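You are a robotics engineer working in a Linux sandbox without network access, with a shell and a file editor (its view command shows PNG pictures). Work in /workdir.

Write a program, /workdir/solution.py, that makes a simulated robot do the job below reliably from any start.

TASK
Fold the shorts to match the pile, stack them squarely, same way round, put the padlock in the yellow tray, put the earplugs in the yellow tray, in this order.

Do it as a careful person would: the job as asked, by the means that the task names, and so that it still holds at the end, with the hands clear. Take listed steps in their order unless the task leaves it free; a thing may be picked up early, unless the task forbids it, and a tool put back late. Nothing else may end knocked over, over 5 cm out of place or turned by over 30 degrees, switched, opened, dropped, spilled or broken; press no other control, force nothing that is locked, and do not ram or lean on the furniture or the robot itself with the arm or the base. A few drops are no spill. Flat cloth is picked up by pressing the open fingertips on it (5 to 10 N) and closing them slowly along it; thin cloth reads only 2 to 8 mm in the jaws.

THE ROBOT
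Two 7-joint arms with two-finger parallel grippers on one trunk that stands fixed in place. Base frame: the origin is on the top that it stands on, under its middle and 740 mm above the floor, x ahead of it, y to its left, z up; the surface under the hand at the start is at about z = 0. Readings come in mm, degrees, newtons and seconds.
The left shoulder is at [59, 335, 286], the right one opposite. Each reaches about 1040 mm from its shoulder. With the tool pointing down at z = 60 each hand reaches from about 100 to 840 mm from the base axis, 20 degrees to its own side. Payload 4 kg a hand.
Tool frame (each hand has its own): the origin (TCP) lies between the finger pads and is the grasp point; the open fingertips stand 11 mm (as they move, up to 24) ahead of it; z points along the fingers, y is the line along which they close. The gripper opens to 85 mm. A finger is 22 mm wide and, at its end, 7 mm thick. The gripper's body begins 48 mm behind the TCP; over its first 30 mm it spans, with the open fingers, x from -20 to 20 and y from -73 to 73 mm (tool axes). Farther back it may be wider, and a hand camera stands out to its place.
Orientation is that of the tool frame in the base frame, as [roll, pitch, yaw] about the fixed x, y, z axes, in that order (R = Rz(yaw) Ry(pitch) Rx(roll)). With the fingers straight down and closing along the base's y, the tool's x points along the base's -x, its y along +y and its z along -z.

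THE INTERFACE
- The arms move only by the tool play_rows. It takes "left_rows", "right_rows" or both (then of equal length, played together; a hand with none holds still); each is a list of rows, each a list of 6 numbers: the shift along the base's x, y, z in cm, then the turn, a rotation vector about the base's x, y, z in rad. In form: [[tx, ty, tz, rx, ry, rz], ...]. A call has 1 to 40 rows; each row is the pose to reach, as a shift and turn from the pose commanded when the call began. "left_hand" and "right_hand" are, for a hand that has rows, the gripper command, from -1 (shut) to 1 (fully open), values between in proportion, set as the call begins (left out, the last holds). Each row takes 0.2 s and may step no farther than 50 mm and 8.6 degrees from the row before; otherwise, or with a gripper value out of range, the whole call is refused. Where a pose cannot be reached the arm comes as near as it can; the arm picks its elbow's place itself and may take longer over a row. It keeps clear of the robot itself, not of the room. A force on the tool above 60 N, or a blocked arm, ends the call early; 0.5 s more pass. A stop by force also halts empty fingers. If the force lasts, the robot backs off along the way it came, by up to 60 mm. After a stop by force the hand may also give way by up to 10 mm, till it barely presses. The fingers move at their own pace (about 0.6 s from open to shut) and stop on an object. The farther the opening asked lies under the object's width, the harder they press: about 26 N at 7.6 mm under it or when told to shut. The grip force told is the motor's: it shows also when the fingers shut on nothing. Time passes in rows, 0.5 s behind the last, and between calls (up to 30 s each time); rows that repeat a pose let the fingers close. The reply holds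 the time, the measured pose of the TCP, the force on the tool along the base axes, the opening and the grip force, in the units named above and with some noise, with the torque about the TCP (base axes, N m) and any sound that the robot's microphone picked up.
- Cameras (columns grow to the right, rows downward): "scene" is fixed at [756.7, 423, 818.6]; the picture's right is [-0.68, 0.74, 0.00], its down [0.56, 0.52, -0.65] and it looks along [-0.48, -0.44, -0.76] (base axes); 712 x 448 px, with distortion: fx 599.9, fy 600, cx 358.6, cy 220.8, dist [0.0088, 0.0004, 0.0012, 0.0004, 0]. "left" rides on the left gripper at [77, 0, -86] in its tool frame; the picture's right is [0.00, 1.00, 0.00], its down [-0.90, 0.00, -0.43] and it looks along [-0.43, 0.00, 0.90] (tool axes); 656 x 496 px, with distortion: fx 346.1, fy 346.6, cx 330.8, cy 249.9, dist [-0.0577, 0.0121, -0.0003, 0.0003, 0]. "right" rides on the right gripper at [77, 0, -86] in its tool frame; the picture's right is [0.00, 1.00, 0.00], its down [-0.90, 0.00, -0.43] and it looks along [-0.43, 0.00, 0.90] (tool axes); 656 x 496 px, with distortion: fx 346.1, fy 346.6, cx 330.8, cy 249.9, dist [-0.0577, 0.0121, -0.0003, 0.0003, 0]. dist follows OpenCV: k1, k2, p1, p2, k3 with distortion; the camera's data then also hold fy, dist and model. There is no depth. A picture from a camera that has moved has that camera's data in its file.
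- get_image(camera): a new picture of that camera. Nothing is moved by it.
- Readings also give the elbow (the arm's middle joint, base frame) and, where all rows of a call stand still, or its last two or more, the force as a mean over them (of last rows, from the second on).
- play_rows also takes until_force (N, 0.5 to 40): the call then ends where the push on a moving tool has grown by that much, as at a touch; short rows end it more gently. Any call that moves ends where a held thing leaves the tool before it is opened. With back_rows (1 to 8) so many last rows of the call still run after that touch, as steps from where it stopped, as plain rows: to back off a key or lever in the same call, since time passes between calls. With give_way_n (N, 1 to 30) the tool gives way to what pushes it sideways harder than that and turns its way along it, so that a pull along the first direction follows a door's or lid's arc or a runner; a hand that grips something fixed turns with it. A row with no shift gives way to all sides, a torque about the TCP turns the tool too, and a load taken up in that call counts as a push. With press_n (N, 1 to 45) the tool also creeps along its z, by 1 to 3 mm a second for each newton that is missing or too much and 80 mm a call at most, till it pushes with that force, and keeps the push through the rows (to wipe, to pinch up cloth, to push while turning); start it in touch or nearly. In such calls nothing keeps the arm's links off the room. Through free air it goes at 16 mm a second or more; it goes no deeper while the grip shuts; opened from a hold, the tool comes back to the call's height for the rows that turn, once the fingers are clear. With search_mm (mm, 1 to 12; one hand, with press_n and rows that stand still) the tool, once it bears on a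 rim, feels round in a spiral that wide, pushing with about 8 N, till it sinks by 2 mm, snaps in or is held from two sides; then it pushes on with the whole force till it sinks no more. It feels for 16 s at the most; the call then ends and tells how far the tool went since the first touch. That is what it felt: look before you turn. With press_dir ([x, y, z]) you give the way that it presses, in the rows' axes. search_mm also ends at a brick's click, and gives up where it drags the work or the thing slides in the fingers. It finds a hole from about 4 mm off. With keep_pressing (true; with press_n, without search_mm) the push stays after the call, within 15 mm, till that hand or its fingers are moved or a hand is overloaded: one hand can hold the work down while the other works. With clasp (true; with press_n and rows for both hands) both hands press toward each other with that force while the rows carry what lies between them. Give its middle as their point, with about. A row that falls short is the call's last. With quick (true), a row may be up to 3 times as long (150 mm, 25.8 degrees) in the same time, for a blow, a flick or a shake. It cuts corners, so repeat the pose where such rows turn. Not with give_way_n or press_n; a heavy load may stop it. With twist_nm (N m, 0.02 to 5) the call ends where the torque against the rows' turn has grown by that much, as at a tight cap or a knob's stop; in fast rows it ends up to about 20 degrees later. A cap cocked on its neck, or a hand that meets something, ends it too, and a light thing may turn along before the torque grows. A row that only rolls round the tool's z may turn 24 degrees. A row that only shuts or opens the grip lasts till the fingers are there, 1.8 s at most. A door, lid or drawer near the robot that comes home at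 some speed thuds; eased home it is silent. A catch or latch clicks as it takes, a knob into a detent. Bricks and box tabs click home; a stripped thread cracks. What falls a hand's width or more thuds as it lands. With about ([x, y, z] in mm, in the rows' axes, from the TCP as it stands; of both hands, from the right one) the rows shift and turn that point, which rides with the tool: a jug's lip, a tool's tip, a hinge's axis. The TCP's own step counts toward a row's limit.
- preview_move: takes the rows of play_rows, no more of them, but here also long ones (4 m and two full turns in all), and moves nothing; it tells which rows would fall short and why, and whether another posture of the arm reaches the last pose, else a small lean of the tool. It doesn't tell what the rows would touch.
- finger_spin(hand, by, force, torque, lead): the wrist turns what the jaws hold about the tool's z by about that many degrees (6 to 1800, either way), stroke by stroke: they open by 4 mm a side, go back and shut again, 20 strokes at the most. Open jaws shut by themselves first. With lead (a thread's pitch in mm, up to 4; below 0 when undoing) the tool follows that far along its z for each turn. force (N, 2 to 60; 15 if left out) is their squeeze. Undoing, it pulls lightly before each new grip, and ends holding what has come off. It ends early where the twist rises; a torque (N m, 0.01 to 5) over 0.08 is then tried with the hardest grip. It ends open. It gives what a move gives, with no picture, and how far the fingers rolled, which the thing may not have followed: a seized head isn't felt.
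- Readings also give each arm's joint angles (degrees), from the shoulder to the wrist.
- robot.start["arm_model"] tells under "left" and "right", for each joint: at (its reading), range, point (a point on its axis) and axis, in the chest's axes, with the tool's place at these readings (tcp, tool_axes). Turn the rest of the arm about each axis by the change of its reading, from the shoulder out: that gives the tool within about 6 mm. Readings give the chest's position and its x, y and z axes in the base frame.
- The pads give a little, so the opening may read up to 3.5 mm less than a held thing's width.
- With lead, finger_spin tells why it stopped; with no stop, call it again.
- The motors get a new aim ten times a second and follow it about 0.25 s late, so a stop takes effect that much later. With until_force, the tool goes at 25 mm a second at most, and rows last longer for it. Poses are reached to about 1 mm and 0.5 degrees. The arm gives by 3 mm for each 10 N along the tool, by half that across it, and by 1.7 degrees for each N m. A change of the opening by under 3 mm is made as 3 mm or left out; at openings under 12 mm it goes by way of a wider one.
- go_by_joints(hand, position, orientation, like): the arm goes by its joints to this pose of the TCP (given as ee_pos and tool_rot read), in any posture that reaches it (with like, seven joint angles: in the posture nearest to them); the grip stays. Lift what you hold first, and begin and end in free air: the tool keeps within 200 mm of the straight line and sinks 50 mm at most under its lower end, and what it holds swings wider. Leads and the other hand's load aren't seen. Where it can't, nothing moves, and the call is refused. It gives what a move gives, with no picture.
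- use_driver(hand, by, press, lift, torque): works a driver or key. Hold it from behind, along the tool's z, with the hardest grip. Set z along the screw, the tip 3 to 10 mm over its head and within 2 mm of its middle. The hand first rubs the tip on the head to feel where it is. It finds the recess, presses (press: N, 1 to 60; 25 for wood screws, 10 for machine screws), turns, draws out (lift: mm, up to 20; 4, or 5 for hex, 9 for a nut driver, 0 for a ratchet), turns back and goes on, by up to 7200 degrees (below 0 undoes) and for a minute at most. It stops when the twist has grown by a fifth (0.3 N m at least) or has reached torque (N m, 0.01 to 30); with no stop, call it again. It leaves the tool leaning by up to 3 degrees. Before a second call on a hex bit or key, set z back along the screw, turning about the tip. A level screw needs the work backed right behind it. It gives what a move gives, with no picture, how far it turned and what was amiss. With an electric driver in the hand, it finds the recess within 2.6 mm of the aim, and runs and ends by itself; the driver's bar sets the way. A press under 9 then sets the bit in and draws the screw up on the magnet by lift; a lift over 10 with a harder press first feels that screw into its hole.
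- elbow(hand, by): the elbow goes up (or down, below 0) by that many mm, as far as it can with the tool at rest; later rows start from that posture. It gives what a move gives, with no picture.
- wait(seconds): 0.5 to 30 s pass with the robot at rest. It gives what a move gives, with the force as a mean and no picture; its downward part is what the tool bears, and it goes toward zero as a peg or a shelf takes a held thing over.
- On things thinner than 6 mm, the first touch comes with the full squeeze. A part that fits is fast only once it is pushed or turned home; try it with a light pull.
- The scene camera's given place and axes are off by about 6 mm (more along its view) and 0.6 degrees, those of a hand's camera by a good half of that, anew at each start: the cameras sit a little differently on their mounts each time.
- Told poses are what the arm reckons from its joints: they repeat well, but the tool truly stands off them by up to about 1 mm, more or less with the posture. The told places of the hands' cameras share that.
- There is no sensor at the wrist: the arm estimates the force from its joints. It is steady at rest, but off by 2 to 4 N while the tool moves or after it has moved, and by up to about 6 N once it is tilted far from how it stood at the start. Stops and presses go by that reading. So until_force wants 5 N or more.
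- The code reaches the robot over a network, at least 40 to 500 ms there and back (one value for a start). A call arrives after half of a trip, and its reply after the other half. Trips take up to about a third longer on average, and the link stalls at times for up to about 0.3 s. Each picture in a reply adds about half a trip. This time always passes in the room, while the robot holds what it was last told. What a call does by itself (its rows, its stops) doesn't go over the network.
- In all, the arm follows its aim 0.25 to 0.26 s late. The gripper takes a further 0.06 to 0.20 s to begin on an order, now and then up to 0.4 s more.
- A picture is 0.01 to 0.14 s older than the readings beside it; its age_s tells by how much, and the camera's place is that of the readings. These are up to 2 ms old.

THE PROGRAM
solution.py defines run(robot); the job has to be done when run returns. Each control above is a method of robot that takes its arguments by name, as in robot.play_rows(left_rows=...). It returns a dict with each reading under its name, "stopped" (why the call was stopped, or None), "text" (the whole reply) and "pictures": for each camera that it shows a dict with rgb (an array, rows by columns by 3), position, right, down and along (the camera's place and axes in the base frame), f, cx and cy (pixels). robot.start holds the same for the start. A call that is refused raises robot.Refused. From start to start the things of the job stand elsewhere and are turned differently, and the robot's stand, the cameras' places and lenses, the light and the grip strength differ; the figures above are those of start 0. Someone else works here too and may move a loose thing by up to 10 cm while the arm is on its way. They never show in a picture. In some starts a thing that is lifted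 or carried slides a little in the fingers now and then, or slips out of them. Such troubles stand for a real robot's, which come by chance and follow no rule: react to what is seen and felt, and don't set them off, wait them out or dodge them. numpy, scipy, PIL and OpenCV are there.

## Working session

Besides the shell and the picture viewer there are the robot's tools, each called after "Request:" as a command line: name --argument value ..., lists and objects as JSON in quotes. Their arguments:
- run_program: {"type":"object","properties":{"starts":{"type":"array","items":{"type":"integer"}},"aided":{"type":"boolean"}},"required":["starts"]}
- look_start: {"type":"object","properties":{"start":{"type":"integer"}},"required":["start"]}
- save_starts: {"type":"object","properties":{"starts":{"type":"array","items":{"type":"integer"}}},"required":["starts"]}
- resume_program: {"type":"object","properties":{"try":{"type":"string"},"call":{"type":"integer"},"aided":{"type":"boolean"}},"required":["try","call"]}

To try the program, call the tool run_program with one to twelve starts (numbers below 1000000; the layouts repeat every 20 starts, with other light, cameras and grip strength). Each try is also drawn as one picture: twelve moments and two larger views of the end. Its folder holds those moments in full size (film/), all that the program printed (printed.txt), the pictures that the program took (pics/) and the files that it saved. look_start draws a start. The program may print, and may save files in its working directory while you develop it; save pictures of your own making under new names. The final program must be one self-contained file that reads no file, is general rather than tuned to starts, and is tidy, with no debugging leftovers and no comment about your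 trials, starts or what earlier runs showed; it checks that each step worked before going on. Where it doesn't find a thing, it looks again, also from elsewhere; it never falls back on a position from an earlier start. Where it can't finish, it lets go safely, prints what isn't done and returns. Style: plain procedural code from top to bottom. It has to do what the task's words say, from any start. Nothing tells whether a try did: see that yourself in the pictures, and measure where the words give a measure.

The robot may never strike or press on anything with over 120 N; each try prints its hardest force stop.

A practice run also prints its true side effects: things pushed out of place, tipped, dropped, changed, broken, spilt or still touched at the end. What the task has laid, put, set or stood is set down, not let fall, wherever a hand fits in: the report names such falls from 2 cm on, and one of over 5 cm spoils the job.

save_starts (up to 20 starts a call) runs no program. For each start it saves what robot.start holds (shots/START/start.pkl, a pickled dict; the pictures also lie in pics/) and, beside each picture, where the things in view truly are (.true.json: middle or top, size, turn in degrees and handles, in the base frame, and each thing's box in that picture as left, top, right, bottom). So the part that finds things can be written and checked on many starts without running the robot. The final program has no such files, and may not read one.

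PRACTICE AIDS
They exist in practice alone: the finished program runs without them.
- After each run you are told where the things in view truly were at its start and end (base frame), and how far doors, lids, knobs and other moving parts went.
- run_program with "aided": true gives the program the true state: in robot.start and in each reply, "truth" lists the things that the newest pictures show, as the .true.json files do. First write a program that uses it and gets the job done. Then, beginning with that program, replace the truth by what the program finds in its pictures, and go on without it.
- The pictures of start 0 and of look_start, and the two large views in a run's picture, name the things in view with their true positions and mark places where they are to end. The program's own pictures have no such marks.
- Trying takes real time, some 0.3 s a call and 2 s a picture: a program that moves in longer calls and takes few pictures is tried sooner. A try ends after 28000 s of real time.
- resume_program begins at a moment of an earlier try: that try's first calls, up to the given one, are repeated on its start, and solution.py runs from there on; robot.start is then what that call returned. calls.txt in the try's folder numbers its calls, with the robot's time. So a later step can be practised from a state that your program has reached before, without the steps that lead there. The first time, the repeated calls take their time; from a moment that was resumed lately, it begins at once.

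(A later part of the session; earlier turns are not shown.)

View /workdir/dev/s.jpg

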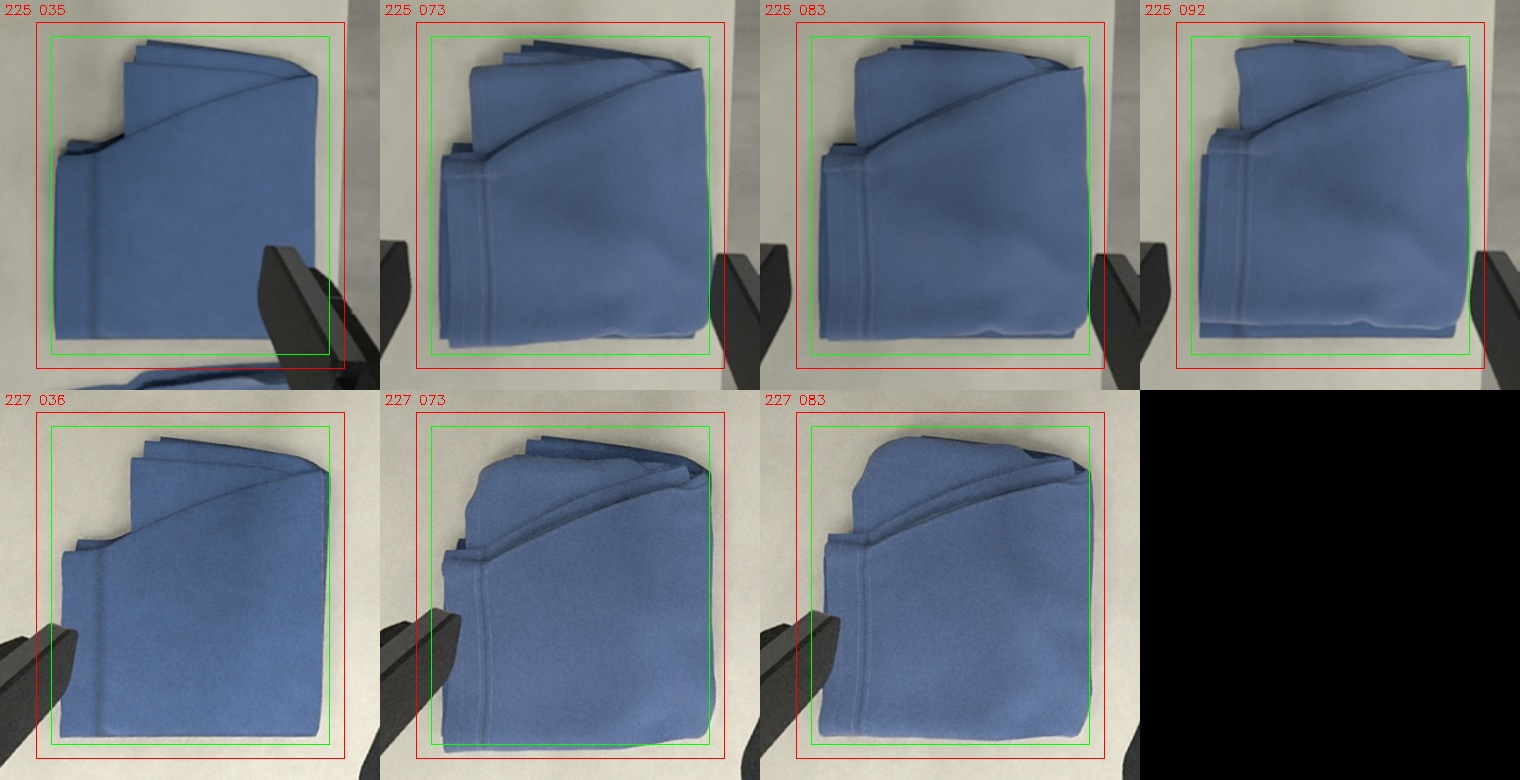

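```bash
cd /workdir && python3 - <<'E'
import cv2,numpy as np,glob
rows=[]
for s in (219,226,227):
    fs=sorted(glob.glob(f'runs/058_start{s}/pics/*_right.png'),key=lambda f:int(f.split('/')[-1].split('_')[0]))[4:]
    ims=[]
    for f in fs:
        im=cv2.resize(cv2.imread(f)[:380,80:580],(160,122),interpolation=cv2.INTER_AREA)
        cv2.putText(im,f"{s}:{f.split('/')[-1].split('_')[0]}",(2,12),0,0.4,(255,0,0),1); ims.append(im)
    ims+= [np.zeros_like(ims[0])]*(22-len(ims))
    rows+= [np.hstack(ims[:11]),np.hstack(ims[11:22])]
cv2.imwrite('dev/s.jpg',np.vstack(rows))
for s in (224,219,226,227):
    L=[l.split()[-1] for l in open(f'runs/058_start{s}/calls.txt') if l.strip()]
    print(s,''.join('P' if x=='get_image' else '.' for x in L)[-75:])
E
cmp solution.py dev/clean_057.py && echo same
```

```text
224 ..................P.P.P.P.P.P.P.P.P.P.P....P....P.P.P.P.P.P.P....P....P.P..
219 ..P.P.....P.P.P.P.P.P.P.P.P.P.P.P.P.P.P....P....P.P.P.P.P.P.P....P....P.P..
226 P.....P.P.P.P.P.P.P.P.P.P.P.....P.P.P.P....P....P.P.P.P.P.P.P....P....P.P..
227 ....P.P.P.P.P.P.P.P.P.P.P....P....P.P.P.P.P.P.P.......P.P.P.P....P....P.P..
same
```

View /workdir/dev/s.jpg

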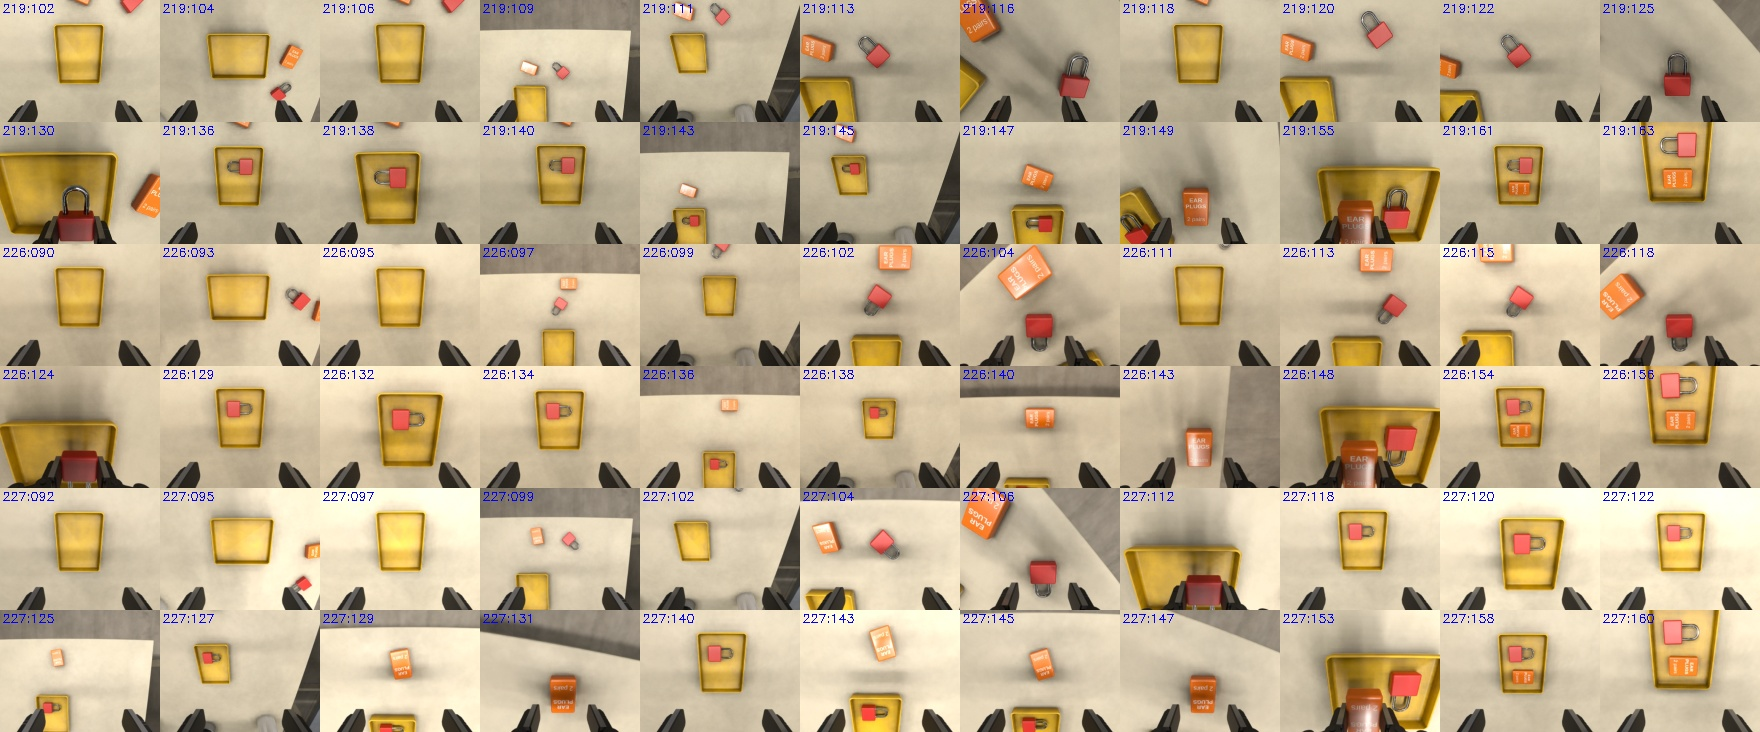

